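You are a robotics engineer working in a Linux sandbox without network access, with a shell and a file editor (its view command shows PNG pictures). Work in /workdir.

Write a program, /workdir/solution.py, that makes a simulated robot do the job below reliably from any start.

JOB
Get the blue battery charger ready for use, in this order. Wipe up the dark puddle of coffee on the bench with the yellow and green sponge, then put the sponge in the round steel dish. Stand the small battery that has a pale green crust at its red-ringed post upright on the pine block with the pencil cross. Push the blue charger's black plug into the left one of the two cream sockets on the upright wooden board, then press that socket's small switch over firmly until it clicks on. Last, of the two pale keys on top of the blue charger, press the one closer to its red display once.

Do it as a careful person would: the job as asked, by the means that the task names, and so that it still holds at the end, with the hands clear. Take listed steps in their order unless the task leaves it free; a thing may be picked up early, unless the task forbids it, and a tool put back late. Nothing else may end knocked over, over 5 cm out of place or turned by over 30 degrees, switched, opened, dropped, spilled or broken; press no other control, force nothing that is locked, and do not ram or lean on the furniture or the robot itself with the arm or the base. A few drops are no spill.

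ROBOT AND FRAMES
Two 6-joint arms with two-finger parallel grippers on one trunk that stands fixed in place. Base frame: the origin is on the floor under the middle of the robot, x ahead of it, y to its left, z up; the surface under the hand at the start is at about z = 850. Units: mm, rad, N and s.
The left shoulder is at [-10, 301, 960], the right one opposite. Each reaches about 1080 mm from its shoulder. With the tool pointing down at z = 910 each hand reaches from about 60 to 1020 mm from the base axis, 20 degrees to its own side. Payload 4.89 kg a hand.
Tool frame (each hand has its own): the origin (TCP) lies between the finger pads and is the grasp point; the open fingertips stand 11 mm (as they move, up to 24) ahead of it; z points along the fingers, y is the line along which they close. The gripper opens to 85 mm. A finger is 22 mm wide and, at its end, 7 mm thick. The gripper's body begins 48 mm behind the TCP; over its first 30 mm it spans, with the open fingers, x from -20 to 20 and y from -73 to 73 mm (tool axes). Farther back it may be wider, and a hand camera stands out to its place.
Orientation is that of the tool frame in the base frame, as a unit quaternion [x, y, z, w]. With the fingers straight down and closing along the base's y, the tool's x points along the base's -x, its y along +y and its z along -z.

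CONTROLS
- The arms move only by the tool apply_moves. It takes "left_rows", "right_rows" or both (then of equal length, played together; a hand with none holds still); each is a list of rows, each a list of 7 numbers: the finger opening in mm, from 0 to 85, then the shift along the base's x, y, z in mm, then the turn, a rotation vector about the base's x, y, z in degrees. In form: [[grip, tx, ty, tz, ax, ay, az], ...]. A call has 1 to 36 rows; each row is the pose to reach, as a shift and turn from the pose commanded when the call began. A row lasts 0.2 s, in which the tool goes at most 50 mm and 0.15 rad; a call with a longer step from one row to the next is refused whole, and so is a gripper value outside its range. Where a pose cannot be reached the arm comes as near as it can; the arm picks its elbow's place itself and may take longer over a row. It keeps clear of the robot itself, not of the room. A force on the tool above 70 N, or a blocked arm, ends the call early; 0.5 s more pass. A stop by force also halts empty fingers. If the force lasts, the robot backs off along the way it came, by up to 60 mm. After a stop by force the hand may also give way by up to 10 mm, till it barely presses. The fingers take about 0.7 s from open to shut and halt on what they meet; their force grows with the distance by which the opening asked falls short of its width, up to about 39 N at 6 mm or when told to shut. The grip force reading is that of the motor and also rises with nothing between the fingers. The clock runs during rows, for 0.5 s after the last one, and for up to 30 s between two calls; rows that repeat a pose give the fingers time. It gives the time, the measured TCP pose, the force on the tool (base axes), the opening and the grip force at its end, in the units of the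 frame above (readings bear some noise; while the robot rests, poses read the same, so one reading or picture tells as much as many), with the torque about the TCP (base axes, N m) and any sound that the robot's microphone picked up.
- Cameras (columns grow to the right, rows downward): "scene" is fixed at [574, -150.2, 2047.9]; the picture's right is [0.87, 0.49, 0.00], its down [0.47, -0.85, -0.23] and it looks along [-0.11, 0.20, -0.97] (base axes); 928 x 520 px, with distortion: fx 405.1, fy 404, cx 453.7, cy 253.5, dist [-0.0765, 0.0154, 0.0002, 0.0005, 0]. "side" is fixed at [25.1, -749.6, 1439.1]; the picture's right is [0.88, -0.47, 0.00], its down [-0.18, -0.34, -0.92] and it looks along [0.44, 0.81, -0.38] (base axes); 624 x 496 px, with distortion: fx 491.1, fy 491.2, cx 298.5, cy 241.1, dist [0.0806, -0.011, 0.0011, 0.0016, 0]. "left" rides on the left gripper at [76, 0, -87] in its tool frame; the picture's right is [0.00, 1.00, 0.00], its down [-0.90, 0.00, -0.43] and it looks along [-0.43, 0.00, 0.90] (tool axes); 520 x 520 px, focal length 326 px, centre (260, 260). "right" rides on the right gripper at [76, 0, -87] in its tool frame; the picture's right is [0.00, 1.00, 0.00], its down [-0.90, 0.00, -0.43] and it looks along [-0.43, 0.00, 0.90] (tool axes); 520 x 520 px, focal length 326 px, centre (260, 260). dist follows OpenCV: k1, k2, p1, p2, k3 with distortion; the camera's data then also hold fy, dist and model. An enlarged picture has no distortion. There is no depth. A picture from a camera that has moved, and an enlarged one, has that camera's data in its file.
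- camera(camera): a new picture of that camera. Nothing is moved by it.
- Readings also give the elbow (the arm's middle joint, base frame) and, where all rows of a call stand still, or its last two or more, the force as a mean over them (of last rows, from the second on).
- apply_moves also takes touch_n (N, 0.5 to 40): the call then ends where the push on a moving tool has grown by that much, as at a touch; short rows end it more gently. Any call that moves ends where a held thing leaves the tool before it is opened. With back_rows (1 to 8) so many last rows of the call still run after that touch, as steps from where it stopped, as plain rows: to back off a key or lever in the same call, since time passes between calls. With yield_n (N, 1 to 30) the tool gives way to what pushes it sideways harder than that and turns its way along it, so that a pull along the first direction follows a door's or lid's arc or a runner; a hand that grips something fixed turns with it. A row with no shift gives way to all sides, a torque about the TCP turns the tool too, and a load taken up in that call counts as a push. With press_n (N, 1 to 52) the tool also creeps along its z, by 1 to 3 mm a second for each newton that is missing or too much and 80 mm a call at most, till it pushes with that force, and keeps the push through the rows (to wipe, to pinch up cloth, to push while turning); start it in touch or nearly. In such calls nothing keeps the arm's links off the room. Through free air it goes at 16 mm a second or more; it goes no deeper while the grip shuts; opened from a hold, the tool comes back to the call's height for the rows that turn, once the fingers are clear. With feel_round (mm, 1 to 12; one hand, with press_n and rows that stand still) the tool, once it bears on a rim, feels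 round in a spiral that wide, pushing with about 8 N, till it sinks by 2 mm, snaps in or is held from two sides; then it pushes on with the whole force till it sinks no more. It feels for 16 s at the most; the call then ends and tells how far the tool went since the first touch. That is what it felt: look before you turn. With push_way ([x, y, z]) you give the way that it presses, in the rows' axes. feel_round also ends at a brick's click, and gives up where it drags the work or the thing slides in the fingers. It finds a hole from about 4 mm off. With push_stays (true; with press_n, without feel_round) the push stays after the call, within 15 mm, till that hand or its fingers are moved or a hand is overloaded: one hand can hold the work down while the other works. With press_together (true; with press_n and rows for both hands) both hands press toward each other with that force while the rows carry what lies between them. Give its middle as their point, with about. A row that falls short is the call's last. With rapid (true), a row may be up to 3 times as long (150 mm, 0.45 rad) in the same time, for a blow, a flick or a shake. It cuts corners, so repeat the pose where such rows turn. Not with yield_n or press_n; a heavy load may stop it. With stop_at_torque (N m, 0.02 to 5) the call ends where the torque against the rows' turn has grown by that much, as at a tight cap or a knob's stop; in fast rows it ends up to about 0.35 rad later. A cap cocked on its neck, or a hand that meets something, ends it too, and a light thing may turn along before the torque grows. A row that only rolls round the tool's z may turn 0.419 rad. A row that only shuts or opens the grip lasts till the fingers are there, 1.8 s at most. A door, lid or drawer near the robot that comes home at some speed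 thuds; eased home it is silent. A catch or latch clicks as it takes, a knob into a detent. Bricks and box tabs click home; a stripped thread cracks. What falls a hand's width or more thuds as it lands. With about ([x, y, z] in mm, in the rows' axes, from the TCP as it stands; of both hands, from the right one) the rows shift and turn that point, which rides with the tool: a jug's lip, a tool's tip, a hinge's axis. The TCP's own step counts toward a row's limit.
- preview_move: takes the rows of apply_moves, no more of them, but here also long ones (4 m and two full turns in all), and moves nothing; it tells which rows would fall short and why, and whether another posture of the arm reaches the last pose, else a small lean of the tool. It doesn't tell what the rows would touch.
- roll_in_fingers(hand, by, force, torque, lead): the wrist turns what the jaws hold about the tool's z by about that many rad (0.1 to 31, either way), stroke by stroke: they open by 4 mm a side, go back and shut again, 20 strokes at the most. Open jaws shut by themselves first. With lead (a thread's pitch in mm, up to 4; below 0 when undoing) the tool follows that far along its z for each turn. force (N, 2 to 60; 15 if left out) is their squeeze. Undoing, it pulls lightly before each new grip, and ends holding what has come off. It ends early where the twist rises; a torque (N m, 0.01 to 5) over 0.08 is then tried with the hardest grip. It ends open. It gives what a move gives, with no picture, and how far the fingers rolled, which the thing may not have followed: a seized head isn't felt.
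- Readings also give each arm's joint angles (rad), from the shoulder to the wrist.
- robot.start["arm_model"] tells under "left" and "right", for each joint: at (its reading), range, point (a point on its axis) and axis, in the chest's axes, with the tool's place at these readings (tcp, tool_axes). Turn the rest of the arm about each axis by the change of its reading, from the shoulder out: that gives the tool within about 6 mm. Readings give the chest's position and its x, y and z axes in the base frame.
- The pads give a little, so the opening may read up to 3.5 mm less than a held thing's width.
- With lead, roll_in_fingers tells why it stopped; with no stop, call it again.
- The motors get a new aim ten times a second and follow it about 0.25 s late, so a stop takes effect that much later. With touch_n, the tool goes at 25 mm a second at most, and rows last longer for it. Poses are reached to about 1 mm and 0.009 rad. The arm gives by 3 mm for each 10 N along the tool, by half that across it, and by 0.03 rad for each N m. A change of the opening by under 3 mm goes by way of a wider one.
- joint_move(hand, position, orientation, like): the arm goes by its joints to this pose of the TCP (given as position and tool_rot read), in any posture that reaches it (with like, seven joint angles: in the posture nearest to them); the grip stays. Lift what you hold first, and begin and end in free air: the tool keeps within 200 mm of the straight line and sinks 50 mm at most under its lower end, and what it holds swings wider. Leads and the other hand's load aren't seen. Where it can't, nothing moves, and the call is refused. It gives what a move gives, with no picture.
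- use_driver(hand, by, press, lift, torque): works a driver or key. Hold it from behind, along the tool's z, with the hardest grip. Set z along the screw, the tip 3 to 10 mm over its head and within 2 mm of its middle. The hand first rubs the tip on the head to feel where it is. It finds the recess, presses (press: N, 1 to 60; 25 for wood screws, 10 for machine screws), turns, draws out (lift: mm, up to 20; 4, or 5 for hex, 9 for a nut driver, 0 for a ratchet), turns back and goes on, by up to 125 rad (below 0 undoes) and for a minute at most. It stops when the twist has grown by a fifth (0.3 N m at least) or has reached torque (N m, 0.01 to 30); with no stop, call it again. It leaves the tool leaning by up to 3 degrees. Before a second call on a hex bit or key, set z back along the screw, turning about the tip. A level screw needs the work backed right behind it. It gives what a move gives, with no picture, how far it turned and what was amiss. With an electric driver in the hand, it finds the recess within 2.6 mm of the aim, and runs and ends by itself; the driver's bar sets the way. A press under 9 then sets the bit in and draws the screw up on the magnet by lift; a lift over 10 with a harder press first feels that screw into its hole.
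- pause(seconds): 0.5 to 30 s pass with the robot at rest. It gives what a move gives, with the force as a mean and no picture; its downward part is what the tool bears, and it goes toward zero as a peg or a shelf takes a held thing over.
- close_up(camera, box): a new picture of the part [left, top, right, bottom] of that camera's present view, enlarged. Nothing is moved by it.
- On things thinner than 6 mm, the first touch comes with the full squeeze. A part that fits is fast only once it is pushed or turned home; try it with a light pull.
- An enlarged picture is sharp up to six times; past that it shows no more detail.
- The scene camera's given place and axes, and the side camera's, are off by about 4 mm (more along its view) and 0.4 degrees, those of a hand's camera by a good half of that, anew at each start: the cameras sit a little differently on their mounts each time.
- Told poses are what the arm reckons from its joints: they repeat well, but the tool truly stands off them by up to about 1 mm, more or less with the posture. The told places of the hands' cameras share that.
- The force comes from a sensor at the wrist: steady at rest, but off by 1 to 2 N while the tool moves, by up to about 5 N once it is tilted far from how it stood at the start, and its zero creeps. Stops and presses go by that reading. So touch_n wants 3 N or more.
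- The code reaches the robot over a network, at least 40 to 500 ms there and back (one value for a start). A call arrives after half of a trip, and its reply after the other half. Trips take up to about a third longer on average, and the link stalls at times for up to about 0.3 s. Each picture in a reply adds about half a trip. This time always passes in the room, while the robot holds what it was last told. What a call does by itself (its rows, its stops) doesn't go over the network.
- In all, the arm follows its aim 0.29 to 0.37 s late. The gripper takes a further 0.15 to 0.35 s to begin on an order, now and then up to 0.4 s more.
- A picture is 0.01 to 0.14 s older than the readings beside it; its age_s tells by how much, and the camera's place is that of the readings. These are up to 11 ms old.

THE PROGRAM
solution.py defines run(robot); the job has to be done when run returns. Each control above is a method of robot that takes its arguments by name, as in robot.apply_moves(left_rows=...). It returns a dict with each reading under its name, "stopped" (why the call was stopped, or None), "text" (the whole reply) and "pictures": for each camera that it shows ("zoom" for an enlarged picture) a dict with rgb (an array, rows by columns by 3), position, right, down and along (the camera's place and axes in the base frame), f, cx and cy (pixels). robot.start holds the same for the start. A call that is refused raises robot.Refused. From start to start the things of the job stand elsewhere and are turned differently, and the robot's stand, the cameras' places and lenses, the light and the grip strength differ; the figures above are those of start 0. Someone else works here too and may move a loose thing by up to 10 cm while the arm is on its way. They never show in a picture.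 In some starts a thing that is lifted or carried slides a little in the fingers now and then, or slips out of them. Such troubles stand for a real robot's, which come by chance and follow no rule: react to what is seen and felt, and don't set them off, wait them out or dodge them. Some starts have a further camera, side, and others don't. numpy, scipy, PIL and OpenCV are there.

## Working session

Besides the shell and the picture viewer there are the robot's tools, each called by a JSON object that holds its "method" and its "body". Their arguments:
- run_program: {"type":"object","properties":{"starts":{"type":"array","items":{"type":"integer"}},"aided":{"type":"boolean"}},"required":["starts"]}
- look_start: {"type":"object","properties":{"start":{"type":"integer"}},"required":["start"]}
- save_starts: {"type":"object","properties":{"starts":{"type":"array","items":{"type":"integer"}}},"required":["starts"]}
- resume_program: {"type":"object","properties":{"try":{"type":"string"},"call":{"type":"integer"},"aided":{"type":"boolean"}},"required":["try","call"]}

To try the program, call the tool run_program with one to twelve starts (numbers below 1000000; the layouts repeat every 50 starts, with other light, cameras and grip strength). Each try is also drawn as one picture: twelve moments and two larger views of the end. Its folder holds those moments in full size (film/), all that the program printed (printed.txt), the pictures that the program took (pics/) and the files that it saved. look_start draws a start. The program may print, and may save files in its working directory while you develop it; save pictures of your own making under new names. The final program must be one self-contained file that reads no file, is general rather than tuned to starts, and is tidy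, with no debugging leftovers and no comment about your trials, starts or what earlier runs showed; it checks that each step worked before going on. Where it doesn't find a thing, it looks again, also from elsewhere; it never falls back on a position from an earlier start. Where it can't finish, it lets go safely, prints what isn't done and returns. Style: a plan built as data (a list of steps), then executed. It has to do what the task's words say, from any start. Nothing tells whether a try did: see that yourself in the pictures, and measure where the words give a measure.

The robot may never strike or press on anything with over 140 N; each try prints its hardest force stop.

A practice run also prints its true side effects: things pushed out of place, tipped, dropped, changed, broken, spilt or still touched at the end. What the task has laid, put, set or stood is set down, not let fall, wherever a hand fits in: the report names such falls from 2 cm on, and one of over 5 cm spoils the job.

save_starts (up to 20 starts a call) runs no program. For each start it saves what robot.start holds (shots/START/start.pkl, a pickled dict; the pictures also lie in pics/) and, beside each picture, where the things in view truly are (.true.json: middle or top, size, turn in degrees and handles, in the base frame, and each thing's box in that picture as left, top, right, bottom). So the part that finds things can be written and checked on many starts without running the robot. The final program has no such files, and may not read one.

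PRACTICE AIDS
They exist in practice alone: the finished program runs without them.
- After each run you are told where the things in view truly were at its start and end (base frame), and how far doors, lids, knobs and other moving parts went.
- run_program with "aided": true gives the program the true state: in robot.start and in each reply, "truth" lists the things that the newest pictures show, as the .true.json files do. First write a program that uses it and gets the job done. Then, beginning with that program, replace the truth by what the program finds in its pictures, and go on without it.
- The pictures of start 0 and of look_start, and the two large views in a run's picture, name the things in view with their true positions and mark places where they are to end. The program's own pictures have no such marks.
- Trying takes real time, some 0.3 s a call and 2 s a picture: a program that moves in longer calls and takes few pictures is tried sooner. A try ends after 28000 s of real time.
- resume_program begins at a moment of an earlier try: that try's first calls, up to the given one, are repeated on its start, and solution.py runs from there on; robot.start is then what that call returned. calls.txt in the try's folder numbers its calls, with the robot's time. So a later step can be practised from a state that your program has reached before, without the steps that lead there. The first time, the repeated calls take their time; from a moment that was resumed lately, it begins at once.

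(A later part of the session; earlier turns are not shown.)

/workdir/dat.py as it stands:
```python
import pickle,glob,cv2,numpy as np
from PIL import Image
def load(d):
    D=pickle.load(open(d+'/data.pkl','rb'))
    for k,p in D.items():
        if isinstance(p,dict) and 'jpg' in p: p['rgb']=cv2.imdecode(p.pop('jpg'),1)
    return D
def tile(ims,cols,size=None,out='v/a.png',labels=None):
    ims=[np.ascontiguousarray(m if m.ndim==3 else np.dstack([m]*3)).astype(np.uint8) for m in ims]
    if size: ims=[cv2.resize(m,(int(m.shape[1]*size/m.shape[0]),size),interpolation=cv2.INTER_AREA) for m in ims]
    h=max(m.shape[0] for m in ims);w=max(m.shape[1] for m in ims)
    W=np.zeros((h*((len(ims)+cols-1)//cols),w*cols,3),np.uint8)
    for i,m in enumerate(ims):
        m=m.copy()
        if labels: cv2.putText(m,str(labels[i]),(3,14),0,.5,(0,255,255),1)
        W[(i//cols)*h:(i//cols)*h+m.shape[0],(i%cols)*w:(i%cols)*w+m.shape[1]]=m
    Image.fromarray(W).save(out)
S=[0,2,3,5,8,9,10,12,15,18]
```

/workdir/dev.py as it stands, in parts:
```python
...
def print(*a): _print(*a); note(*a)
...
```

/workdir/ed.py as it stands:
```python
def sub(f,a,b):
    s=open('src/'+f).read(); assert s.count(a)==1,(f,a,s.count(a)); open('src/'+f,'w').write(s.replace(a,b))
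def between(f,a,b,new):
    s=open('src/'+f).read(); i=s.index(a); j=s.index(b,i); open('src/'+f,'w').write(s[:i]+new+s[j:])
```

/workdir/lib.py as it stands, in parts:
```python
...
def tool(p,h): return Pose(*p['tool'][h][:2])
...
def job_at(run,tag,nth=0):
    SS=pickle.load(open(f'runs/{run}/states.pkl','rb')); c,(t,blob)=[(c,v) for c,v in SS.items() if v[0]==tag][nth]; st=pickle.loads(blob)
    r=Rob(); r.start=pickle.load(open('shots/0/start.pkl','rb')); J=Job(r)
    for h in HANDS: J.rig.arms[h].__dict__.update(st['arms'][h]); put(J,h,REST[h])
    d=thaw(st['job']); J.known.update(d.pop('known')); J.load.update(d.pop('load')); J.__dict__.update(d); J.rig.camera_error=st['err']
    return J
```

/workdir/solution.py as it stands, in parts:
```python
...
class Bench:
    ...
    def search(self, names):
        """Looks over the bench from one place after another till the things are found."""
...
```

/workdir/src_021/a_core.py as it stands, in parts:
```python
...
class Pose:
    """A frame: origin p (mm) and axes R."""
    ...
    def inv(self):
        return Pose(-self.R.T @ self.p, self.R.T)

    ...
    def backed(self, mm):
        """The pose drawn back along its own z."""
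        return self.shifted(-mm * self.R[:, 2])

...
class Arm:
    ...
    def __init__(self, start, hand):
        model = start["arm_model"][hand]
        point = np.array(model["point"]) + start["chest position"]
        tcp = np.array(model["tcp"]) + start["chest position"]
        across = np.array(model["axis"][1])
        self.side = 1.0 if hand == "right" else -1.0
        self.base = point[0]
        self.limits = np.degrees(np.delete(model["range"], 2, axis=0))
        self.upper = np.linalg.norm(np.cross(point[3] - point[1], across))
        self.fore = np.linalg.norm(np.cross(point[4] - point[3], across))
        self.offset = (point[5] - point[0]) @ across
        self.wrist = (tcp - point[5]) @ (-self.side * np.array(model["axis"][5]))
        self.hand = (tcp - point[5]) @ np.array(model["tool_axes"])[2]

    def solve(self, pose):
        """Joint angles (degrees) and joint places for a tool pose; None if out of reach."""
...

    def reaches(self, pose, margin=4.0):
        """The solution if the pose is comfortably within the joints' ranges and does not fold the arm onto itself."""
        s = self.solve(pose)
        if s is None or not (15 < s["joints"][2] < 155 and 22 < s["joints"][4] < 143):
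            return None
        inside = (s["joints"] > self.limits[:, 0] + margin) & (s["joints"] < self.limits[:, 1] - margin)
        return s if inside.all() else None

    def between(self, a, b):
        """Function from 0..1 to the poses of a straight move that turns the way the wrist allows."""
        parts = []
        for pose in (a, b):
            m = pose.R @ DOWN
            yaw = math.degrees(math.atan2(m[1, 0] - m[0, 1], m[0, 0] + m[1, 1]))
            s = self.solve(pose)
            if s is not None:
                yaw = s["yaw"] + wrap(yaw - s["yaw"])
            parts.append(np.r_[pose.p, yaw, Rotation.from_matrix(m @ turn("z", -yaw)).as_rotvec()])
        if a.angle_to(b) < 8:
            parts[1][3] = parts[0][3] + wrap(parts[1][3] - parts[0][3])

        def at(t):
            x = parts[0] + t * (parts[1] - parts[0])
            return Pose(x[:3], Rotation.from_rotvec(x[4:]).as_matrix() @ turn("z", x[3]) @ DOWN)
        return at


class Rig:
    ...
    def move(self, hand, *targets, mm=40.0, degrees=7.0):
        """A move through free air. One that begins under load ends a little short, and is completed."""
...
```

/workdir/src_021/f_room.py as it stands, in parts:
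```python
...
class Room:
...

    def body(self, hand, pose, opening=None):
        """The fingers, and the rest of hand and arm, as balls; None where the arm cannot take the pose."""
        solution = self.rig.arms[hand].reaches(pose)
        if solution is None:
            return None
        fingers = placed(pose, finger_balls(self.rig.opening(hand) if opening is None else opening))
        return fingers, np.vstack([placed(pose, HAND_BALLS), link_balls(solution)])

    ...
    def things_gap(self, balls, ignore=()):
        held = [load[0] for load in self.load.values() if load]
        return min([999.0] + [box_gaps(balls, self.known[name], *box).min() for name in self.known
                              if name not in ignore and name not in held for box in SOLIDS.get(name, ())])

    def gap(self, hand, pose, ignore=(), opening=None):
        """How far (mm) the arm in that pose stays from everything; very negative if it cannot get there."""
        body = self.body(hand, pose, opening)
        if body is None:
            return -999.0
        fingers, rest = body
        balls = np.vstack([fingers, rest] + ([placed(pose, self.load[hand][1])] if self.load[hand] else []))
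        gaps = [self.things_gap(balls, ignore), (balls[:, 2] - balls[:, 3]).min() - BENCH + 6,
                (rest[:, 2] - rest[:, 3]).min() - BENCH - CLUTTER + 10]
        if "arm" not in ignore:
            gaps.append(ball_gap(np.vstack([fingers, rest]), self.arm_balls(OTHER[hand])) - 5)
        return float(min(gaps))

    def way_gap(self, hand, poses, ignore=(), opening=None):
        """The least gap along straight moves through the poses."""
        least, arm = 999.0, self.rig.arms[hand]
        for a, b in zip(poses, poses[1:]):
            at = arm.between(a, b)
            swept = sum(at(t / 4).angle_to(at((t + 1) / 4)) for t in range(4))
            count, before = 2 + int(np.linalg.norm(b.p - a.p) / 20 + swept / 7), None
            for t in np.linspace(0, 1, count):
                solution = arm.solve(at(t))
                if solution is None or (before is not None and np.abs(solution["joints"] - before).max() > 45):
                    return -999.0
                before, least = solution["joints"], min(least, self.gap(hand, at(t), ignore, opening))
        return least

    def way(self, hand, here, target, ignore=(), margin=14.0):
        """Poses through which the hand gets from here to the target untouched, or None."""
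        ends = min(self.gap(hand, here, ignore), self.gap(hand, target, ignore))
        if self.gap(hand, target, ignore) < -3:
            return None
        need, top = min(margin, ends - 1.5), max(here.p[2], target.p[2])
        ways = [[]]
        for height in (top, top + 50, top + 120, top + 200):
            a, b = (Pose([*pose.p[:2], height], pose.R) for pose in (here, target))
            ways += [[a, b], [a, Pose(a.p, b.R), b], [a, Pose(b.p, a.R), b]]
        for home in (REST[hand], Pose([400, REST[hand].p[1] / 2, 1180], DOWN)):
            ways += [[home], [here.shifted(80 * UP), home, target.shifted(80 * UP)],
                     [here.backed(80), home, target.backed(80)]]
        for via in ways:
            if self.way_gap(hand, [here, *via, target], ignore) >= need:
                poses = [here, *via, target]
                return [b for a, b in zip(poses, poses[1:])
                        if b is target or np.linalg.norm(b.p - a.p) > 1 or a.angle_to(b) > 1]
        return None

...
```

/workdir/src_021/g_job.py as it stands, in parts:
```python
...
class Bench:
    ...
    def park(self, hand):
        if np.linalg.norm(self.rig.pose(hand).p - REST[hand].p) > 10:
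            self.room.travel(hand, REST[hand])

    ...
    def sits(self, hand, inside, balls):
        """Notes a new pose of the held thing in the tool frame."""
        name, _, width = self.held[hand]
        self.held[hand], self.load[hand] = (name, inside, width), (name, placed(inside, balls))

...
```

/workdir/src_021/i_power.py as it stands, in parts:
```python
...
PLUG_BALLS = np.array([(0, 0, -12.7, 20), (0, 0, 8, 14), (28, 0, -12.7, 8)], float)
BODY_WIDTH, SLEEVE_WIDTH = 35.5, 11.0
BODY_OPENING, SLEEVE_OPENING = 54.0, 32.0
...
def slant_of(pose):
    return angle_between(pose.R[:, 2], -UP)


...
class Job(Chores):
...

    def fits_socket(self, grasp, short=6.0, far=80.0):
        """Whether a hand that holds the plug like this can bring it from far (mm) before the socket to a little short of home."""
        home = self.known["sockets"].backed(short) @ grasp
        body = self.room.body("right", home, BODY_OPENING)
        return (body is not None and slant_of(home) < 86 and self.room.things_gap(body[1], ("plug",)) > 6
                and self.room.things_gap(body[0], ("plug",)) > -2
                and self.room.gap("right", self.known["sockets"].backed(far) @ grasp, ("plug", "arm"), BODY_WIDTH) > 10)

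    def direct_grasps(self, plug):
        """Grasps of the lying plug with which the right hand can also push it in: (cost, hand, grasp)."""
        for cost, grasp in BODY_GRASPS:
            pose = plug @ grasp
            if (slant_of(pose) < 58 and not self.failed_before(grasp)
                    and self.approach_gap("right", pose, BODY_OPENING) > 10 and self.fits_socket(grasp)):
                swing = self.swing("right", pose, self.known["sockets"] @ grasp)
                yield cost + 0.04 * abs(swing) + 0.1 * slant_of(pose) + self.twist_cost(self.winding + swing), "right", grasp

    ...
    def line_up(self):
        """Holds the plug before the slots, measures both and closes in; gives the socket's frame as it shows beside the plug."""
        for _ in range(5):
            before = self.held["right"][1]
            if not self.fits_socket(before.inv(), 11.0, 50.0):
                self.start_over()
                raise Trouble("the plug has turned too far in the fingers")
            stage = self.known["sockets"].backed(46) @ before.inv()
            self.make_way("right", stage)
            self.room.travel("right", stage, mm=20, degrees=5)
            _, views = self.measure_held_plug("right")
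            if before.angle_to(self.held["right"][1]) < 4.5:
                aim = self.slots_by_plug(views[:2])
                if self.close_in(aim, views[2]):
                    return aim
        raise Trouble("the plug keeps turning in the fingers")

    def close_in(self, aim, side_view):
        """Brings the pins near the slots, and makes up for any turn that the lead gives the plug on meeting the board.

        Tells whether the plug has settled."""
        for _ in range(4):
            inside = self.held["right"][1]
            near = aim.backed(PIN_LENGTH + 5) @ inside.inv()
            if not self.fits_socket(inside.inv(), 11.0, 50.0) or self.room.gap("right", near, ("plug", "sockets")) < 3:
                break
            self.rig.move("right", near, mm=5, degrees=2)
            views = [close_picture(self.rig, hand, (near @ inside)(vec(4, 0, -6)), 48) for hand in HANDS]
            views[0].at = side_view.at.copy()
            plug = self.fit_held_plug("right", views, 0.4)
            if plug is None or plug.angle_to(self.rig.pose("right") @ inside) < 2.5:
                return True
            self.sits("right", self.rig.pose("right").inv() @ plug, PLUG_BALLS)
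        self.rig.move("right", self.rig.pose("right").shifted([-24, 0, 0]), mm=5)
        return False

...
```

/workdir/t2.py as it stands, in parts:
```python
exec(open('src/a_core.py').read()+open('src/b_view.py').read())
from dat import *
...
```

```bash
cd /workdir && cat > t43.py <<'E'
from lib import *
import sys
for run in sys.argv[1:]:
    J=job_at(run,'insert_plug'); D=load('runs/'+run)
    k=min(int(a[3:]) for a in D if isinstance(a,str) and int(a[3:])>100); f=D['fit%d'%k]; p=D[k]
    inside=tool(p,'right').inv()@Pose(f['p'],f['R'])
    for name,ins in(('before',J.held['right'][1]),('after',inside)):
        J.sits('right',ins,PLUG_BALLS); g=ins.inv(); S=J.known['sockets']
        for short in (0,6,11):
            home=S.backed(short)@g; b=J.room.body('right',home,BODY_OPENING)
            s=J.rig.arms['right'].solve(home)
            print(run,name,short,'slant %.0f'%slant_of(home), s and s['joints'].round(), b and (round(J.room.things_gap(b[1],('plug',)),1),round(J.room.things_gap(b[0],('plug',)),1)),[round(J.room.gap('right',S.backed(far)@g,('plug','arm'),BODY_WIDTH),1) for far in (50,80)])
    print(S.p, tool(p,'right').p)
E
python t43.py 028_start235 028_start220
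```

```text
028_start235 before 0 slant 35 [  11.    8.  120.  162.   97. -171.] (np.float64(18.8), np.float64(0.1)) [28.0, 55.0]
028_start235 before 6 slant 35 [  12.    7.  121.  162.   97. -170.] (np.float64(24.5), np.float64(6.1)) [28.0, 55.0]
028_start235 before 11 slant 35 [  12.    6.  122.  162.   97. -170.] (np.float64(29.2), np.float64(11.1)) [28.0, 55.0]
028_start235 after 0 slant 35 [  11.    8.  121.  163.   96. -171.] None [28.0, 55.0]
028_start235 after 6 slant 35 [  11.    7.  121.  163.   96. -171.] None [28.0, 55.0]
028_start235 after 11 slant 35 [  11.    6.  122.  163.   96. -171.] None [28.0, 55.0]
[ 630.516599   -199.92203782  985.81127039] [ 566.8 -200.3  999.6]
028_start220 before 0 slant 52 [  -1.    8.  134.  193.   80. -169.] (np.float64(31.2), np.float64(0.9)) [28.0, 55.0]
028_start220 before 6 slant 52 [  -1.    7.  135.  193.   80. -169.] (np.float64(37.2), np.float64(6.9)) [28.0, 55.0]
028_start220 before 11 slant 52 [  -1.    7.  136.  193.   80. -169.] (np.float64(42.2), np.float64(11.9)) [28.0, 55.0]
028_start220 after 0 slant 51 [  -2.    7.  134.  193.   79. -171.] (np.float64(31.2), np.float64(1.5)) [-999.0, -999.0]
028_start220 after 6 slant 51 [  -2.    7.  135.  193.   79. -171.] (np.float64(37.1), np.float64(7.5)) [-999.0, -999.0]
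028_start220 after 11 slant 51 [  -2.    6.  136.  193.   79. -171.] (np.float64(42.1), np.float64(12.5)) [-999.0, -999.0]
[ 630.95402386 -250.21843733  986.90146358] [ 563.3 -252.4  997.3]
```

```bash
cd /workdir && cat t32.py && python - <<'E'
from ed import *
between('i_power.py','    def fits_socket(','    def direct_grasps','''    def fits_socket(self, grasp, made=False):
        """Whether a hand that holds the plug like this can bring it nearly home; a grasp not yet made needs room to spare."""
        short, far, degrees = (11.0, 50.0, 4.0) if made else (6.0, 80.0, 11.0)
        home, before = (self.known["sockets"].backed(mm) @ grasp for mm in (short, far))
        if slant_of(home) > 86 or not all(self.rig.arms["right"].reaches(pose, degrees) for pose in (home, before)):
            return False
        fingers, rest = self.room.body("right", home, BODY_OPENING)
        return (self.room.things_gap(rest, ("plug",)) > 6 and self.room.things_gap(fingers, ("plug",)) > -2
                and self.room.gap("right", before, ("plug", "arm"), BODY_WIDTH) > 10)

''')
sub('i_power.py','self.fits_socket(before.inv(), 11.0, 50.0)','self.fits_socket(before.inv(), made=True)')
sub('i_power.py','self.fits_socket(inside.inv(), 11.0, 50.0)','self.fits_socket(inside.inv(), made=True)')
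E
grep -n "fits_socket" src/*.py | cut -c1-160
```

```text
from lib import *
import os,sys
from multiprocessing import Pool
runs={}
for d in sorted(glob.glob('runs/01[4-9]_start*')+glob.glob('runs/020_start*')):
    s=int(d.split('start')[1])%50
    if os.path.exists(d+'/data.pkl') and 'STATE insert_plug' in open(d+'/log.txt').read(): runs[s]=d[5:]
def one(s):
    r=runs[s]; D=load('runs/'+r); fk=[k for k in D if isinstance(k,str) and k.startswith('fit')][0]; plug=Pose(D[fk]['p'],D[fk]['R'])
    J=job_at(r,'take_plug'); J.known['plug']=plug
    t=time.time(); J.winding+=wrap(heading(plug.R[:,0])-J.winding)
    o=list(J.direct_grasps(plug)); d=min([c for c,_,_ in o]+[999])
    if d>=HAND_OVER_COST: o+=J.lifting_grasps(plug,(40,30,20,10),8.)
    if not o: return f'{s} none'
    c,h,g=min(o,key=lambda o:o[0]); out=f'{s} w{J.winding:.0f} tilt{slant_of(plug):.0f} direct {d:.0f} -> {h} {c:.0f} {time.time()-t:.1f}s j6 {J.rig.arms[h].solve(plug@g)["joints"][5]:.0f} slant {slant_of(plug@g):.0f}'
    put(J,h,plug@g,11 if h=='left' else 35); J.count_winding(); J.held[h]=('plug',g.inv(),11); J.load[h]=('plug',placed(g.inv(),PLUG_BALLS)); J.taken_from['plug']=plug
    up=(plug@g).shifted(135*UP); put(J,h,up,11 if h=='left' else 35)
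    if h=='right':
        st=J.known['sockets'].backed(46)@g; w=J.room.way(h,up,st); put(J,h,st,35)
        out+=f' way {w and len(w)} home j6 {J.rig.arms[h].solve(J.known["sockets"]@g)["joints"][5]:.0f} end {J.winding_at(h,st):.0f}'
    else:
        partners=[g for _,g in sorted(BODY_GRASPS,key=lambda p:p[0]) if J.fits_socket(g)]
        m=J.meeting(g,up,J.winding,partners); w=J.room.way(h,up,m[1]); put(J,h,m[1],11); P=m[1]@g.inv()
        out+=f' meet {m[0]:.0f} way {w and len(w)} at {J.winding_at(h,m[1]):.0f} h{heading(P.R[:,0]):.0f} ptilt {slant_of(P):.0f} z{P.p[2]:.0f}'
    rp=J.resting_poses(h); out+=f' rest {len(rp)}'+(f' {J.winding_at(h,rp[0]@g):.0f}' if rp else '')
    return out
with Pool(2) as p:
    for l in p.map(one,sorted(runs)): print(l)
src/i_power.py:201:    def fits_socket(self, grasp, made=False):
src/i_power.py:216:                    and self.approach_gap("right", pose, BODY_OPENING) > 10 and self.fits_socket(grasp)):
src/i_power.py:222:        partners = [grasp for cost, grasp in BODY_GRASPS if cost < 5 and self.fits_socket(grasp)]
src/i_power.py:332:        partners = [grasp for _, grasp in ranked if self.fits_socket(grasp)]
src/i_power.py:356:            if not self.fits_socket(before.inv(), made=True):
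src/i_power.py:376:            if not self.fits_socket(inside.inv(), made=True) or self.room.gap("right", near, ("plug", "sockets")) < 3:
```

```bash
cd /workdir && python - <<'E'
from ed import *
sub('i_power.py','''            if not self.fits_socket(inside.inv(), made=True) or self.room.gap("right", near, ("plug", "sockets")) < 3:
                break
            self.rig.move("right", near, mm=5, degrees=2)
''','''            if not self.fits_socket(inside.inv(), made=True):
                break
            crowded = self.room.gap("right", near, ("plug", "sockets")) < 3
            if crowded:
                self.park("left")
            self.rig.move("right", near, mm=5, degrees=2)
            if crowded:
                return True
''')
E
sed -i "s#glob.glob('runs/020_start\*')#glob.glob('runs/02[038]_start*')#" t32.py; nproc; time python t32.py | sed 's/tilt/t/; s/ slant / sl/; s/ way / w/' | cut -c1-120
```

```text
2
0 w-98 t12 direct 118 -> left 63 3.6s j6 -52 sl20 meet 7 w1 at 89 h90 ptilt 28 z1012 rest 27 44
1 w114 t2 direct 6 -> right 6 0.3s j6 69 sl39 w1 home j6 -1 end 175 rest 33 48
2 w41 t23 direct 9 -> right 9 0.3s j6 152 sl33 w1 home j6 4 end 171 rest 35 42
3 w74 t11 direct 9 -> right 9 0.3s j6 136 sl28 w1 home j6 7 end 187 rest 37 55
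4 w41 t1 direct 10 -> right 10 0.2s j6 156 sl41 w1 home j6 3 end 188 rest 36 58
5 w-145 t59 direct 999 -> left 59 7.9s j6 -118 sl6 meet 9 w1 at 83 h90 ptilt 44 z1011 rest 1 -145
6 w28 t1 direct 14 -> right 14 0.2s j6 167 sl41 w1 home j6 -4 end 184 rest 39 56
7 w-44 t2 direct 19 -> right 19 0.2s j6 109 sl34 w1 home j6 -163 end 190 rest 35 61
8 w83 t8 direct 12 -> right 12 0.2s j6 106 sl39 w1 home j6 1 end 187 rest 19 56
9 w56 t17 direct 8 -> right 8 0.3s j6 142 sl34 w1 home j6 -1 end 175 rest 34 48
10 w-107 t29 direct 114 -> left 59 8.0s j6 -67 sl12 meet 7 w1 at 89 h90 ptilt 28 z1011 rest 36 44
11 w131 t2 direct 13 -> right 13 0.2s j6 79 sl39 w1 home j6 20 end 181 rest 31 80
12 w-171 t34 direct 999 -> left 59 2.8s j6 -143 sl9 meet 8 w1 at 89 h90 ptilt 28 z1011 rest 30 61
13 w129 t66 direct 999 -> left 58 7.7s j6 -22 sl5 meet 6 w1 at 121 h120 ptilt 44 z1011 rest 1 129
14 w119 t4 direct 6 -> right 6 0.3s j6 74 sl38 w1 home j6 3 end 179 rest 38 49
15 w-187 t65 direct 999 -> left 60 7.1s j6 -158 sl3 meet 9 w1 at 84 h90 ptilt 44 z1011 rest 1 -187
16 w73 t1 direct 9 -> right 9 0.3s j6 135 sl39 w1 home j6 8 end 192 rest 38 60
17 w145 t13 direct 999 -> left 69 2.6s j6 -4 sl35 meet 6 w1 at 145 h150 ptilt 0 z1011 rest 11 113
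18 w-143 t56 direct 999 -> left 61 5.0s j6 -116 sl13 meet 9 w1 at 84 h90 ptilt 44 z1011 rest 1 -143
19 w-173 t57 direct 999 -> left 61 9.7s j6 -135 sl5 meet 9 w1 at 82 h90 ptilt 44 z1011 rest 1 -173
20 w-205 t58 direct 999 -> left 67 3.4s j6 -1 sl16 meet 15 w1 at -8 h30 ptilt 62 z1057 rest 12 -45
21 none
22 w-10 t2 direct 21 -> right 21 0.2s j6 85 sl35 w1 home j6 -157 end 180 rest 33 59
23 w-75 t1 direct 111 -> left 65 2.3s j6 -33 sl30 meet 7 w1 at 87 h90 ptilt 28 z1010 rest 25 43
24 w-157 t61 direct 999 -> left 59 5.1s j6 -124 sl5 meet 9 w1 at 85 h90 ptilt 44 z1011 rest 1 -157
25 w7 t2 direct 999 -> left 62 0.9s j6 -153 sl9 meet 7 w1 at 98 h90 ptilt 28 z1011 rest 48 91
26 w47 t26 direct 9 -> right 9 0.2s j6 171 sl33 w1 home j6 8 end 200 rest 33 68
27 w-191 t53 direct 999 -> left 60 12.3s j6 -155 sl3 meet 9 w1 at 93 h90 ptilt 20 z1011 rest 16 -1
28 w85 t0 direct 12 -> right 12 0.2s j6 123 sl40 w1 home j6 6 end 186 rest 28 61
29 w-130 t38 direct 999 -> left 60 9.2s j6 -101 sl10 meet 8 w1 at 88 h90 ptilt 28 z1011 rest 40 62
30 w-96 t18 direct 108 -> left 61 3.8s j6 -48 sl14 meet 7 w1 at 88 h90 ptilt 28 z1012 rest 35 59
31 w112 t1 direct 999 -> left 70 2.3s j6 -49 sl31 meet 5 w1 at 101 h90 ptilt 28 z1011 rest 15 67
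32 w-184 t20 direct 999 -> left 63 7.2s j6 -154 sl14 meet 10 w1 at 91 h90 ptilt 20 z1009 rest 18 127
33 w-186 t61 direct 999 -> left 60 5.9s j6 -151 sl2 meet 9 w1 at 83 h90 ptilt 44 z1011 rest 1 -186
34 w-109 t47 direct 999 -> left 59 5.4s j6 -69 sl9 meet 8 w1 at 81 h90 ptilt 28 z1011 rest 13 23
35 w3 t2 direct 999 -> left 61 1.9s j6 -154 sl8 meet 7 w1 at 98 h90 ptilt 28 z1011 rest 47 91
36 w-133 t57 direct 999 -> left 60 4.4s j6 -99 sl11 meet 8 w1 at 84 h90 ptilt 44 z1011 rest 1 -133
37 w13 t1 direct 20 -> right 20 0.1s j6 53 sl34 w1 home j6 -157 end 176 rest 31 80
38 w-84 t2 direct 24 -> right 24 0.2s j6 157 sl35 w1 home j6 -157 end 186 rest 32 65
real	1m15.540s
user	2m24.385s
sys	0m1.159s
```

```bash
cd /workdir && python - <<'E'
import pickle,numpy as np
s=pickle.load(open('shots/0/start.pkl','rb')); print(np.degrees(s['arm_model']['right']['range']).round())
from ed import *
sub('a_core.py','''axis=0))
        self.upper''','''axis=0))
        self.limits[[2, 4]] = (11, 159), (18, 147)       # beyond these the arm stretches out or folds onto itself
        self.upper''')
between('a_core.py','    def reaches(','    def between','''    def reaches(self, pose, spare=4.0):
        """The solution if the pose keeps so many degrees within the joints' limits, else None."""
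        s = self.solve(pose)
        inside = s is not None and np.all((s["joints"] > self.limits[:, 0] + spare) & (s["joints"] < self.limits[:, 1] - spare))
        return s if inside else None

''')
sub('f_room.py','def body(self, hand, pose, opening=None):','def body(self, hand, pose, opening=None, spare=4.0):')
sub('f_room.py','self.rig.arms[hand].reaches(pose)','self.rig.arms[hand].reaches(pose, spare)')
sub('f_room.py','def gap(self, hand, pose, ignore=(), opening=None):','def gap(self, hand, pose, ignore=(), opening=None, spare=4.0):')
sub('f_room.py','body = self.body(hand, pose, opening)','body = self.body(hand, pose, opening, spare)')
sub('f_room.py','''        least, arm = 999.0, self.rig.arms[hand]
''','''        least, arm = 999.0, self.rig.arms[hand]
        spare = 4.0 if arm.reaches(poses[0]) else 1.0
''')
sub('f_room.py','self.gap(hand, at(t), ignore, opening))','self.gap(hand, at(t), ignore, opening, spare))')
sub('f_room.py','ends = min(self.gap(hand, here, ignore), self.gap','ends = min(self.gap(hand, here, ignore, spare=1.0), self.gap')
E
grep -n "room.body\|room.gap(hand, here" src/*.py | cut -c1-190; sed -i "s#J.rig.arms\[h\].__dict__.update(st\['arms'\]\[h\]);#J.rig.arms[h].__dict__.update({k:v for k,v in st['arms'][h].items() if k!='limits'});#" lib.py; grep -B14 -A3 "missed the plug" runs/028_start213/log.txt | grep -v "pic\|recover" | cut -c1-140 | sed 's/ T\[[^]]*\]//' | head -30; python pics.py 028_start213 6 260 "^close_picture < (view_along < measure_lying|grasp_plug < take)"
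```

```text
[[-170.  170.]
 [ -95.  112.]
 [   0.    0.]
 [   2.  164.]
 [ -66.  273.]
 [-170.  170.]
 [-175.  175.]]
src/g_job.py:104:        body = self.room.body(hand, pose)
src/g_job.py:227:                if self.room.gap(hand, here) < 25:
src/i_power.py:207:        fingers, rest = self.room.body("right", home, BODY_OPENING)
src/i_power.py:254:                    and ball_gap(self.room.body("left", left)[1], self.room.body("right", right)[1]) > 12
src/i_power.py:344:                    and ball_gap(self.room.body("left", left)[1], self.room.body("right", plug @ grasp)[1]) > 10]
74 t166.3 r [549.7, 61.3, 991.8] F[-1.7, -1.2, 0.2] o84.8/0.0  travel_to_any < view_along < measure_lying_plug < take_p
   # fit 0.67 [0.68 0.68 0.65] [577.77 -14.25 865.59] z [ 0.65  0.63 -0.41] x [-0.61  0.76  0.21] vs first guess 115.19 [  7.72   7.75 -20.0
76 t184.5 r [339.7, -419.8, 1259.7] F[0.4, 0.1, -0.1] o84.8/0.0  park < take_plug < plug_in  
77 t189.0 l [545.4, -5.0, 967.3] F[-0.5, 0.5, 0.3] o85.2/0.0  grasp_plug < take_plug < plug_in  
   # SHIFT [-0.28 -0.78  0.13]
79 t191.2 l [545.4, -4.9, 967.5] F[-0.7, 0.2, 0.2] o32.4/0.0  set_grip < grasp_plug < take_plug < plug_in  
80 t193.2 l [546.9, -2.1, 931.1] F[0.2, 0.0, 0.3] o32.4/0.0  grasp_plug < take_plug < plug_in  
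81 t196.4 l [548.1, 1.1, 894.5] F[-0.7, -0.3, 3.4] o32.4/0.0 {'touch_n': 6.0} feel < grasp_plug < take_plug < plug_in 
   # WINDING 128.67
82 t198.4 l [548.2, 1.2, 894.6] F[-0.6, 0.4, 3.9] o0.0/16.1  set_grip < close_on < grasp_plug < take_plug < plug_in  
83 t200.2 l [548.4, 1.3, 893.4] F[0.0, 0.0, 0.7] o30.0/0.2  set_grip < close_on < grasp_plug < take_plug < plug_in  
   # Trying to push the plug into the left socket: the left hand missed the plug.
--
95 t228.0 r [560.1, 57.4, 992.2] F[-1.9, -1.3, 0.0] o84.8/0.2  travel_to_any < view_along < measure_lying_plug < take_p
   # fit 0.68 [0.69 0.67 0.62] [589.6  -17.69 865.38] z [ 0.65  0.64 -0.42] x [-0.61  0.76  0.21] vs first guess 114.61 [  6.89   8.24 -18.5
97 t243.2 r [339.3, -420.3, 1259.8] F[0.3, 0.2, -0.1] o84.8/0.2  park < take_plug < plug_in  
98 t248.5 l [557.8, -8.6, 968.3] F[-0.1, 0.6, 0.9] o85.2/0.0  grasp_plug < take_plug < plug_in  
   # SHIFT [-1.03 -0.81 -0.11]
100 t250.9 l [557.8, -8.5, 968.4] F[-0.2, 0.3, 0.5] o31.9/0.0  set_grip < grasp_plug < take_plug < plug_in  
101 t252.9 l [558.1, -5.9, 931.6] F[0.0, 0.0, 0.3] o31.9/0.1  grasp_plug < take_plug < plug_in  
102 t256.1 l [559.6, -4.0, 893.8] F[-0.5, -0.4, 2.9] o31.9/0.4 {'touch_n': 6.0} feel < grasp_plug < take_plug < plug_in
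   # WINDING 128.98
103 t258.3 l [560.3, -3.1, 894.0] F[-0.1, -0.3, 4.1] o0.0/16.3  set_grip < close_on < grasp_plug < take_plug < plug_in
104 t260.3 l [559.6, -2.6, 892.9] F[0.3, 0.1, 0.4] o30.0/0.0  set_grip < close_on < grasp_plug < take_plug < plug_in  
   # Trying to push the plug into the left socket: the left hand missed the plug.
[71, 73, 75, 78, 92, 94, 96, 99, 113, 115, 117, 120]
```

View /workdir/v/a.png

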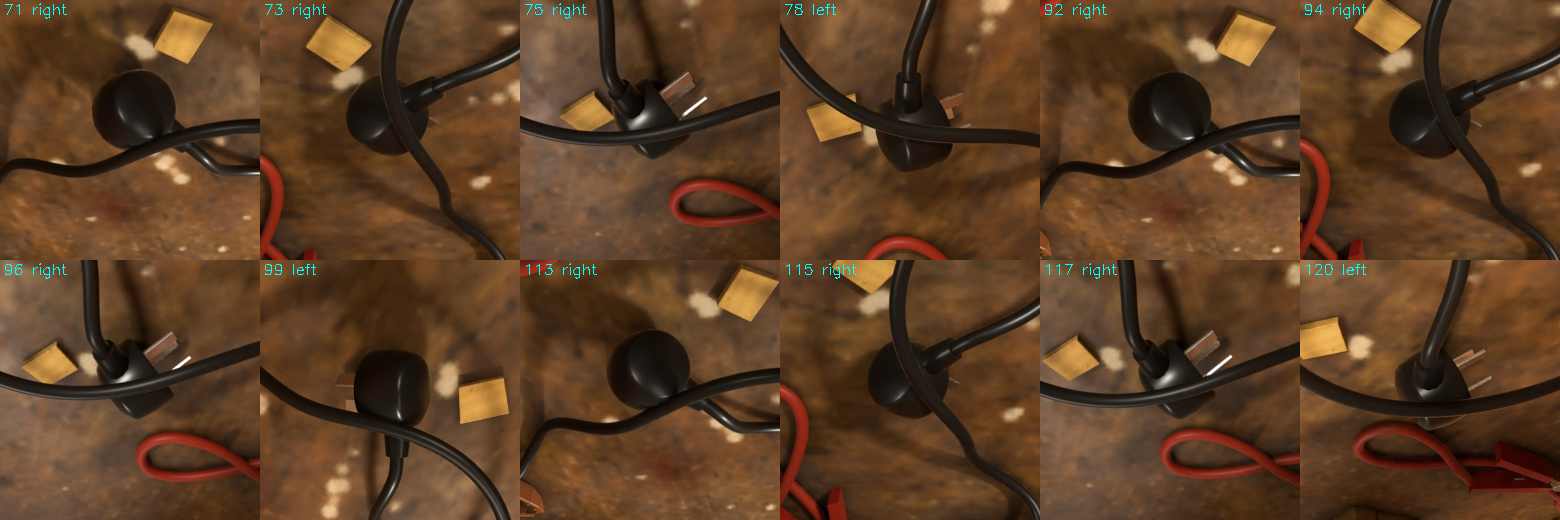

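```bash
cd /workdir && ./build.sh && cat > tidy.py <<'E'
import ast,re,collections
src=open('solution.py').read(); tree=ast.parse(src)
loads=collections.Counter(n.id for n in ast.walk(tree) if isinstance(n,ast.Name) and isinstance(n.ctx,ast.Load))
attrs=collections.Counter(n.attr for n in ast.walk(tree) if isinstance(n,ast.Attribute) and isinstance(n.ctx,ast.Load))
strs={n.value for n in ast.walk(tree) if isinstance(n,ast.Constant) and isinstance(n.value,str)}
for n in ast.walk(tree):
    if isinstance(n,(ast.FunctionDef,ast.ClassDef)) and not n.name.startswith('__') and not loads[n.name] and not attrs[n.name] and n.name not in strs: print('unused def',n.name)
    if isinstance(n,ast.Attribute) and isinstance(n.ctx,ast.Store) and not attrs[n.attr]: print('unused attr',n.attr)
    if isinstance(n,ast.FunctionDef):
        L={m.id for m in ast.walk(n) if isinstance(m,ast.Name) and isinstance(m.ctx,ast.Load)}
        for m in ast.walk(n):
            if isinstance(m,ast.Name) and isinstance(m.ctx,ast.Store) and m.id not in L and m.id!='_': print('unused local',n.name,m.id)
        for a in n.args.args:
            if a.arg not in L and a.arg!='self': print('unused arg',n.name,a.arg)
for n in tree.body:
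    if isinstance(n,ast.Assign):
        for m in ast.walk(n):
            if isinstance(m,ast.Name) and isinstance(m.ctx,ast.Store) and not loads[m.id]: print('unused global',m.id)
    if isinstance(n,(ast.Import,ast.ImportFrom)):
        for a in n.names:
            if not loads[a.asname or a.name]: print('unused import',a.name)
import builtins
defined={n.id for n in ast.walk(tree) if isinstance(n,ast.Name) and isinstance(n.ctx,ast.Store)}|{n.name for n in ast.walk(tree) if isinstance(n,(ast.FunctionDef,ast.ClassDef))}|{a.arg for a in ast.walk(tree) if isinstance(a,ast.arg)}|{a.asname or a.name for a in ast.walk(tree) if isinstance(a,ast.alias)}|set(dir(builtins))|{n.name for n in ast.walk(tree) if isinstance(n,ast.ExceptHandler)}
print('undefined',set(loads)-defined)
print('longest',sorted((len(l) for l in src.split('\n')))[-8:], sum(len(l)>130 for l in src.split('\n')))
print([l.strip()[:90] for l in src.split('\n') if re.search(r'\bopen\(|pickle|truth|debug|trial|TODO|start \d',l)])
E
python tidy.py; cat src/b_view.py
```

```text
2351 solution.py
unused local find_dish green
unused def run
unused def on_plane
unused local recover inside
unused global LEVER_LENGTH
undefined set()
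longest [130, 130, 132, 133, 135, 138, 141, 149] 6
[]


# ---------------------------------------------------------------- pictures

PAD_RIM, PAD_TIP, PAD_HEEL = (1.3, 6.6), 7.5, -29.8


class View:
    """A picture together with its camera."""

    FINGERS = np.array([[0, 400], [25, 380], [48, 335], [76, 296], [158, 296], [160, 400], [132, 456],
                        [388, 456], [360, 400], [362, 296], [444, 296], [472, 335], [495, 380], [520, 400],
                        [520, 520], [0, 520]], float)

    def __init__(self, picture, mount_error=None):
        self.rgb = picture["rgb"]
        self.at = np.array(picture["position"], float)
        self.axes = np.array([picture["right"], picture["down"], picture["along"]], float)
        self.f = vec(picture["f"], picture.get("fy") or picture["f"])
        self.centre = vec(picture["cx"], picture["cy"]) - 0.5
        self.dist = np.array(picture["dist"] if picture.get("dist") is not None else [0.0] * 5, float)
        self.clear = np.ones(self.rgb.shape[:2], np.uint8)
        if mount_error is not None:
            self.at += (CAMERA_AXES @ mount_error) @ self.axes
            outline = (self.FINGERS - CAMERA_PX / 2) / CAMERA_F * self.f + self.centre
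            cv2.fillPoly(self.clear, [np.round(outline).astype(np.int32)], 0)

    def project(self, points):
        local = (np.asarray(points, float) - self.at) @ self.axes.T
        xy = local[..., :2] / np.maximum(local[..., 2:], 1.0)
        if self.dist.any():
            r2 = np.minimum((xy ** 2).sum(-1, keepdims=True), 4.0)
            xy = xy * (1 + self.dist[0] * r2 + self.dist[1] * r2 ** 2)
        return xy * self.f + self.centre

    def rays(self, pixels):
        xy = seen = (np.asarray(pixels, float) - self.centre) / self.f
        for _ in range(8 if self.dist.any() else 0):
            r2 = (xy ** 2).sum(-1, keepdims=True)
            xy = seen / (1 + self.dist[0] * r2 + self.dist[1] * r2 ** 2)
        rays = xy @ self.axes[:2] + self.axes[2]
        return rays / np.linalg.norm(rays, axis=-1, keepdims=True)

    def on_plane(self, pixels, point, normal=UP):
        rays = self.rays(pixels)
        return self.at + rays * (((point - self.at) @ normal) / (rays @ normal))[..., None]

    def scale(self, point):
        """Pixels per mm at a point."""
        return self.f[0] / max((point - self.at) @ self.axes[2], 1.0)

    def hide(self, solid):
        """Marks what a convex solid covers as not seen."""
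        cv2.fillConvexPoly(self.clear, cv2.convexHull(np.clip(self.project(solid), -1e4, 1e4).astype(np.int32)), 0)

    def hide_balls(self, balls):
        for ball in balls[(balls[:, :3] - self.at) @ self.axes[2] > balls[:, 3]]:
            column, row = np.clip(self.project(ball[:3]), -1e4, 1e4).astype(int).tolist()
            cv2.circle(self.clear, (column, row), int(ball[3] * self.scale(ball[:3])), 0, -1)

    def sees(self, points):
        return sample(self.clear, self.project(points), cv2.INTER_NEAREST) > 0


def sample(image, pixels, method=cv2.INTER_LINEAR):
    """The image's values at an array of (column, row) places; zero outside."""
    flat = np.asarray(pixels, np.float32).reshape(-1, 2)
    width = 1024
    padded = np.zeros((-(-len(flat) // width) * width, 2), np.float32)
    padded[:len(flat)] = np.clip(flat, -1e4, 1e4)
    values = cv2.remap(image, padded.reshape(-1, width, 2), None, method)
    return values.reshape((-1,) + image.shape[2:])[:len(flat)].reshape(np.shape(pixels)[:-1] + image.shape[2:])


class Chart:
    """What a view shows on a plane, to scale: rows run along the frame's x, columns along its y."""

    def __init__(self, view, frame, half, mm):
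        self.frame, self.mm = frame, mm
        self.half = np.broadcast_to(np.array(half, float), 2)
        shape = (2 * self.half / mm).astype(int) + 1
        self.points = self.place(np.stack(np.meshgrid(np.arange(shape[1]), np.arange(shape[0])), -1))
        pixels = view.project(self.points)
        blur = 0.4 * mm * view.scale(frame.p)
        source = cv2.GaussianBlur(view.rgb, (0, 0), blur) if blur > 0.5 else view.rgb
        self.rgb = sample(source, pixels).astype(np.float32)
        self.seen = ndimage.binary_erosion(sample(view.clear, pixels, cv2.INTER_NEAREST) > 0, border_value=1)
        self.wood = wood_colour(self.rgb)
        self.tint = self.rgb / self.wood

    def place(self, pixels):
        xy = np.asarray(pixels, float)[..., ::-1] * self.mm - self.half
        return self.frame(np.concatenate([xy, np.zeros_like(xy[..., :1])], -1))

    def pixel(self, points):
        return ((self.frame.inv()(points)[..., :2] + self.half) / self.mm)[..., ::-1]


def camera_pose(target, azimuth, slant, distance):
    """Tool pose whose camera looks at the target, heading along azimuth, slant degrees off straight down."""
    R = turn("z", azimuth) @ turn("y", 25.5 - slant) @ DOWN
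    return Pose(target - R @ (CAMERA_AT + distance * CAMERA_AXES[2]), R)


def picture(rig, camera):
    return View(rig.call("camera", camera=camera)["pictures"][camera], rig.camera_error.get(camera))


def close_picture(rig, hand, point, radius):
    """An enlarged picture of what lies within a radius of a point."""
    local = CAMERA_AXES @ (rig.pose(hand).inv()(point) - CAMERA_AT)
    side = int(np.clip(2 * CAMERA_F * radius / max(local[2], 1.0), 86, CAMERA_PX))
    corner = np.clip(CAMERA_PX / 2 + CAMERA_F * local[:2] / max(local[2], 1.0) - side / 2, 0, CAMERA_PX - side)
    left, top = int(corner[0]), int(corner[1])
    reply = rig.call("close_up", camera=hand, box=[left, top, left + side, top + side])
    return View(reply["pictures"]["zoom"], rig.camera_error[hand])


def edge_offsets(tones, pixels, normals, reach, signs):
    """For each point, how far along its normal (pixels) the clearest edge lies, and how clear it is.

    A sign of 1 asks for an edge that is brighter outside, -1 for one that is darker, 0 for either."""
    steps = np.arange(-reach - 1, reach + 1.01, 0.5)
    sideways = normals[:, ::-1] * [1, -1]
    line = pixels[:, None] + steps[None, :, None] * normals[:, None]
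    profile = sum(sample(tones, line + s * sideways[:, None], cv2.INTER_LINEAR) for s in (-1.5, 0, 1.5)) / 3
    slope = (profile[:, 4:] - profile[:, :-4]).reshape(len(pixels), len(steps) - 4, -1)
    steps = steps[2:-2]
    size = np.linalg.norm(slope, axis=2) / math.sqrt(slope.shape[2])
    size = np.where(signs[:, None] * slope[..., :2].sum(2) < 0, 0, size)
    best = np.clip((np.sqrt(size) * np.exp(-0.5 * (steps / (0.9 * reach)) ** 2)).argmax(1), 1, len(steps) - 2)
    before, peak, after = (size[np.arange(len(pixels)), best + d] for d in (-1, 0, 1))
    refine = np.clip(0.5 * (before - after) / np.minimum(before - 2 * peak + after, -1e-6), -1, 1)
    return steps[best] + 0.5 * refine, peak


def log_tones(view, blur=1.0):
    return cv2.GaussianBlur(np.log(view.rgb.astype(np.float32) + 25), (0, 0), blur)


def disc(radius):
    size = 2 * max(int(round(radius)), 1) + 1
    return cv2.getStructuringElement(cv2.MORPH_ELLIPSE, (size, size))


def fill_glints(mask, largest):
    holes, count = ndimage.label(~mask)
    return mask | (np.bincount(holes.ravel(), minlength=count + 1) < largest)[holes]


def wood_colour(rgb):
    """The typical colour of the brown pixels."""
    pixels = rgb.reshape(-1, 3).astype(np.float32)[::7]
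    brown = pixels[(pixels[:, 0] > 1.4 * pixels[:, 2] + 6) & (pixels[:, 1] > 0.45 * pixels[:, 0])]
    return np.median(brown, 0) if len(brown) > 50 else vec(120, 78, 42)


def blackness(rgb, wood):
    """Where a picture shows something black or dark grey rather than the wood, whose colour is given."""
    red, blue = rgb[..., 0] / wood[0], rgb[..., 2] / wood[2]
    return (red < 0.25 + 0.38 * blue) & (red < 0.95) & (blue < 2.2 * red + 1.0)


def snap(view, outline, values, reaches, spread, tolerance=1.2):
    """Adjusts values till the outline lies on the picture's edges; also gives the share of it that does.

    outline(values) gives points, outward directions and edge signs; spread is how far each value may stray."""
    tones, first, spread = log_tones(view, 0.8), np.array(values, float), np.array(spread, float)
    values, share = first, 0.0
    for reach in reaches:
        points, outward, signs = outline(values)
        pixels, seen = view.project(points), view.sees(points)
        if seen.sum() < 8:
            return values, 0.0
        along = view.project(points + 0.1 * outward[1]) - pixels
        normals = along[:, ::-1] * [1, -1] / np.linalg.norm(along, axis=1, keepdims=True)
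        normals *= np.sign(((view.project(points + 0.1 * outward[0]) - pixels) * normals).sum(1, keepdims=True))
        rows = np.stack([((view.project(outline(values + 0.01 * d)[0]) - pixels) * normals).sum(1) / 0.01
                         for d in np.eye(len(values))], 1)
        gaps, clarity = edge_offsets(tones, pixels, normals, reach, signs)
        weights, noise, step = seen * np.clip(clarity / 0.1, 0, 1), max(0.2 * reach, 0.5), np.zeros(len(values))
        for width in (3.0, 1.5, 1.0, 1.0):
            w = weights / (1 + ((gaps - rows @ step) / (width * noise)) ** 2) / noise ** 2
            step = np.linalg.solve((rows.T * w) @ rows + np.diag(spread ** -2.0),
                                   (rows.T * w) @ gaps + (first - values) / spread ** 2)
        values = values + step
        share = float((weights * (np.abs(gaps - rows @ step) < tolerance)).sum() / seen.sum())
    return values, share


def edge_points(segments, spacing):
    """Points, (outward, along) directions and signs for segments given as (start, end, outward, sign)."""
    points, outward, along, signs = [], [], [], []
    for start, end, out, sign in segments:
        start, end = np.array(start, float), np.array(end, float)
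        for t in np.linspace(0, 1, max(2, int(np.linalg.norm(end - start) / spacing) + 1)):
            points.append(start + t * (end - start)), outward.append(out), along.append(unit(end - start))
            signs.append(sign)
    return np.array(points), np.array([outward, along], float), np.array(signs, float)


def mount_error(picture_data, opening):
    """How far a hand camera sits from its told place (tool axes), judged by the pale rims of the open pads."""
    view = View({**picture_data, "position": CAMERA_AT, "right": CAMERA_AXES[0], "down": CAMERA_AXES[1],
                 "along": CAMERA_AXES[2]})
    segments = []
    for side in (-1, 1):
        inner, outer = side * (opening / 2 + PAD_RIM[0]), side * (opening / 2 + PAD_RIM[1])
        segments += [((11, inner, 4), (11, inner, -24), (0, -side, 0), -1),
                     ((11, outer, -6), (11, outer, -22), (0, side, 0), -1),
                     ((11, inner + side, PAD_TIP), (11, outer - side, PAD_TIP), (0, 0, 1), 0),
                     ((11, inner - side, PAD_HEEL), (11, outer - 3.5 * side, PAD_HEEL), (0, 0, -1), -1)]
    points, ways, signs = edge_points(segments, 0.7)
    span = np.arange(-9, 9.1, 0.6)
    errors = np.stack(np.meshgrid(span, span, span), -1).reshape(-1, 1, 3)
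    tones = log_tones(view, 1.2).mean(2)
    pale, dark = (sample(tones, view.project((points + d * ways[0])[::3] - errors)) for d in (-1.2, 1.2))
    contrast = np.where(signs[::3] == 0, np.abs(pale - dark), pale - dark)
    rough = errors[np.clip(contrast, -0.3, 0.4).sum(1).argmax(), 0]
    return snap(view, lambda error: (points - error, ways, signs), rough, (3, 2, 2), [5, 5, 5])
```

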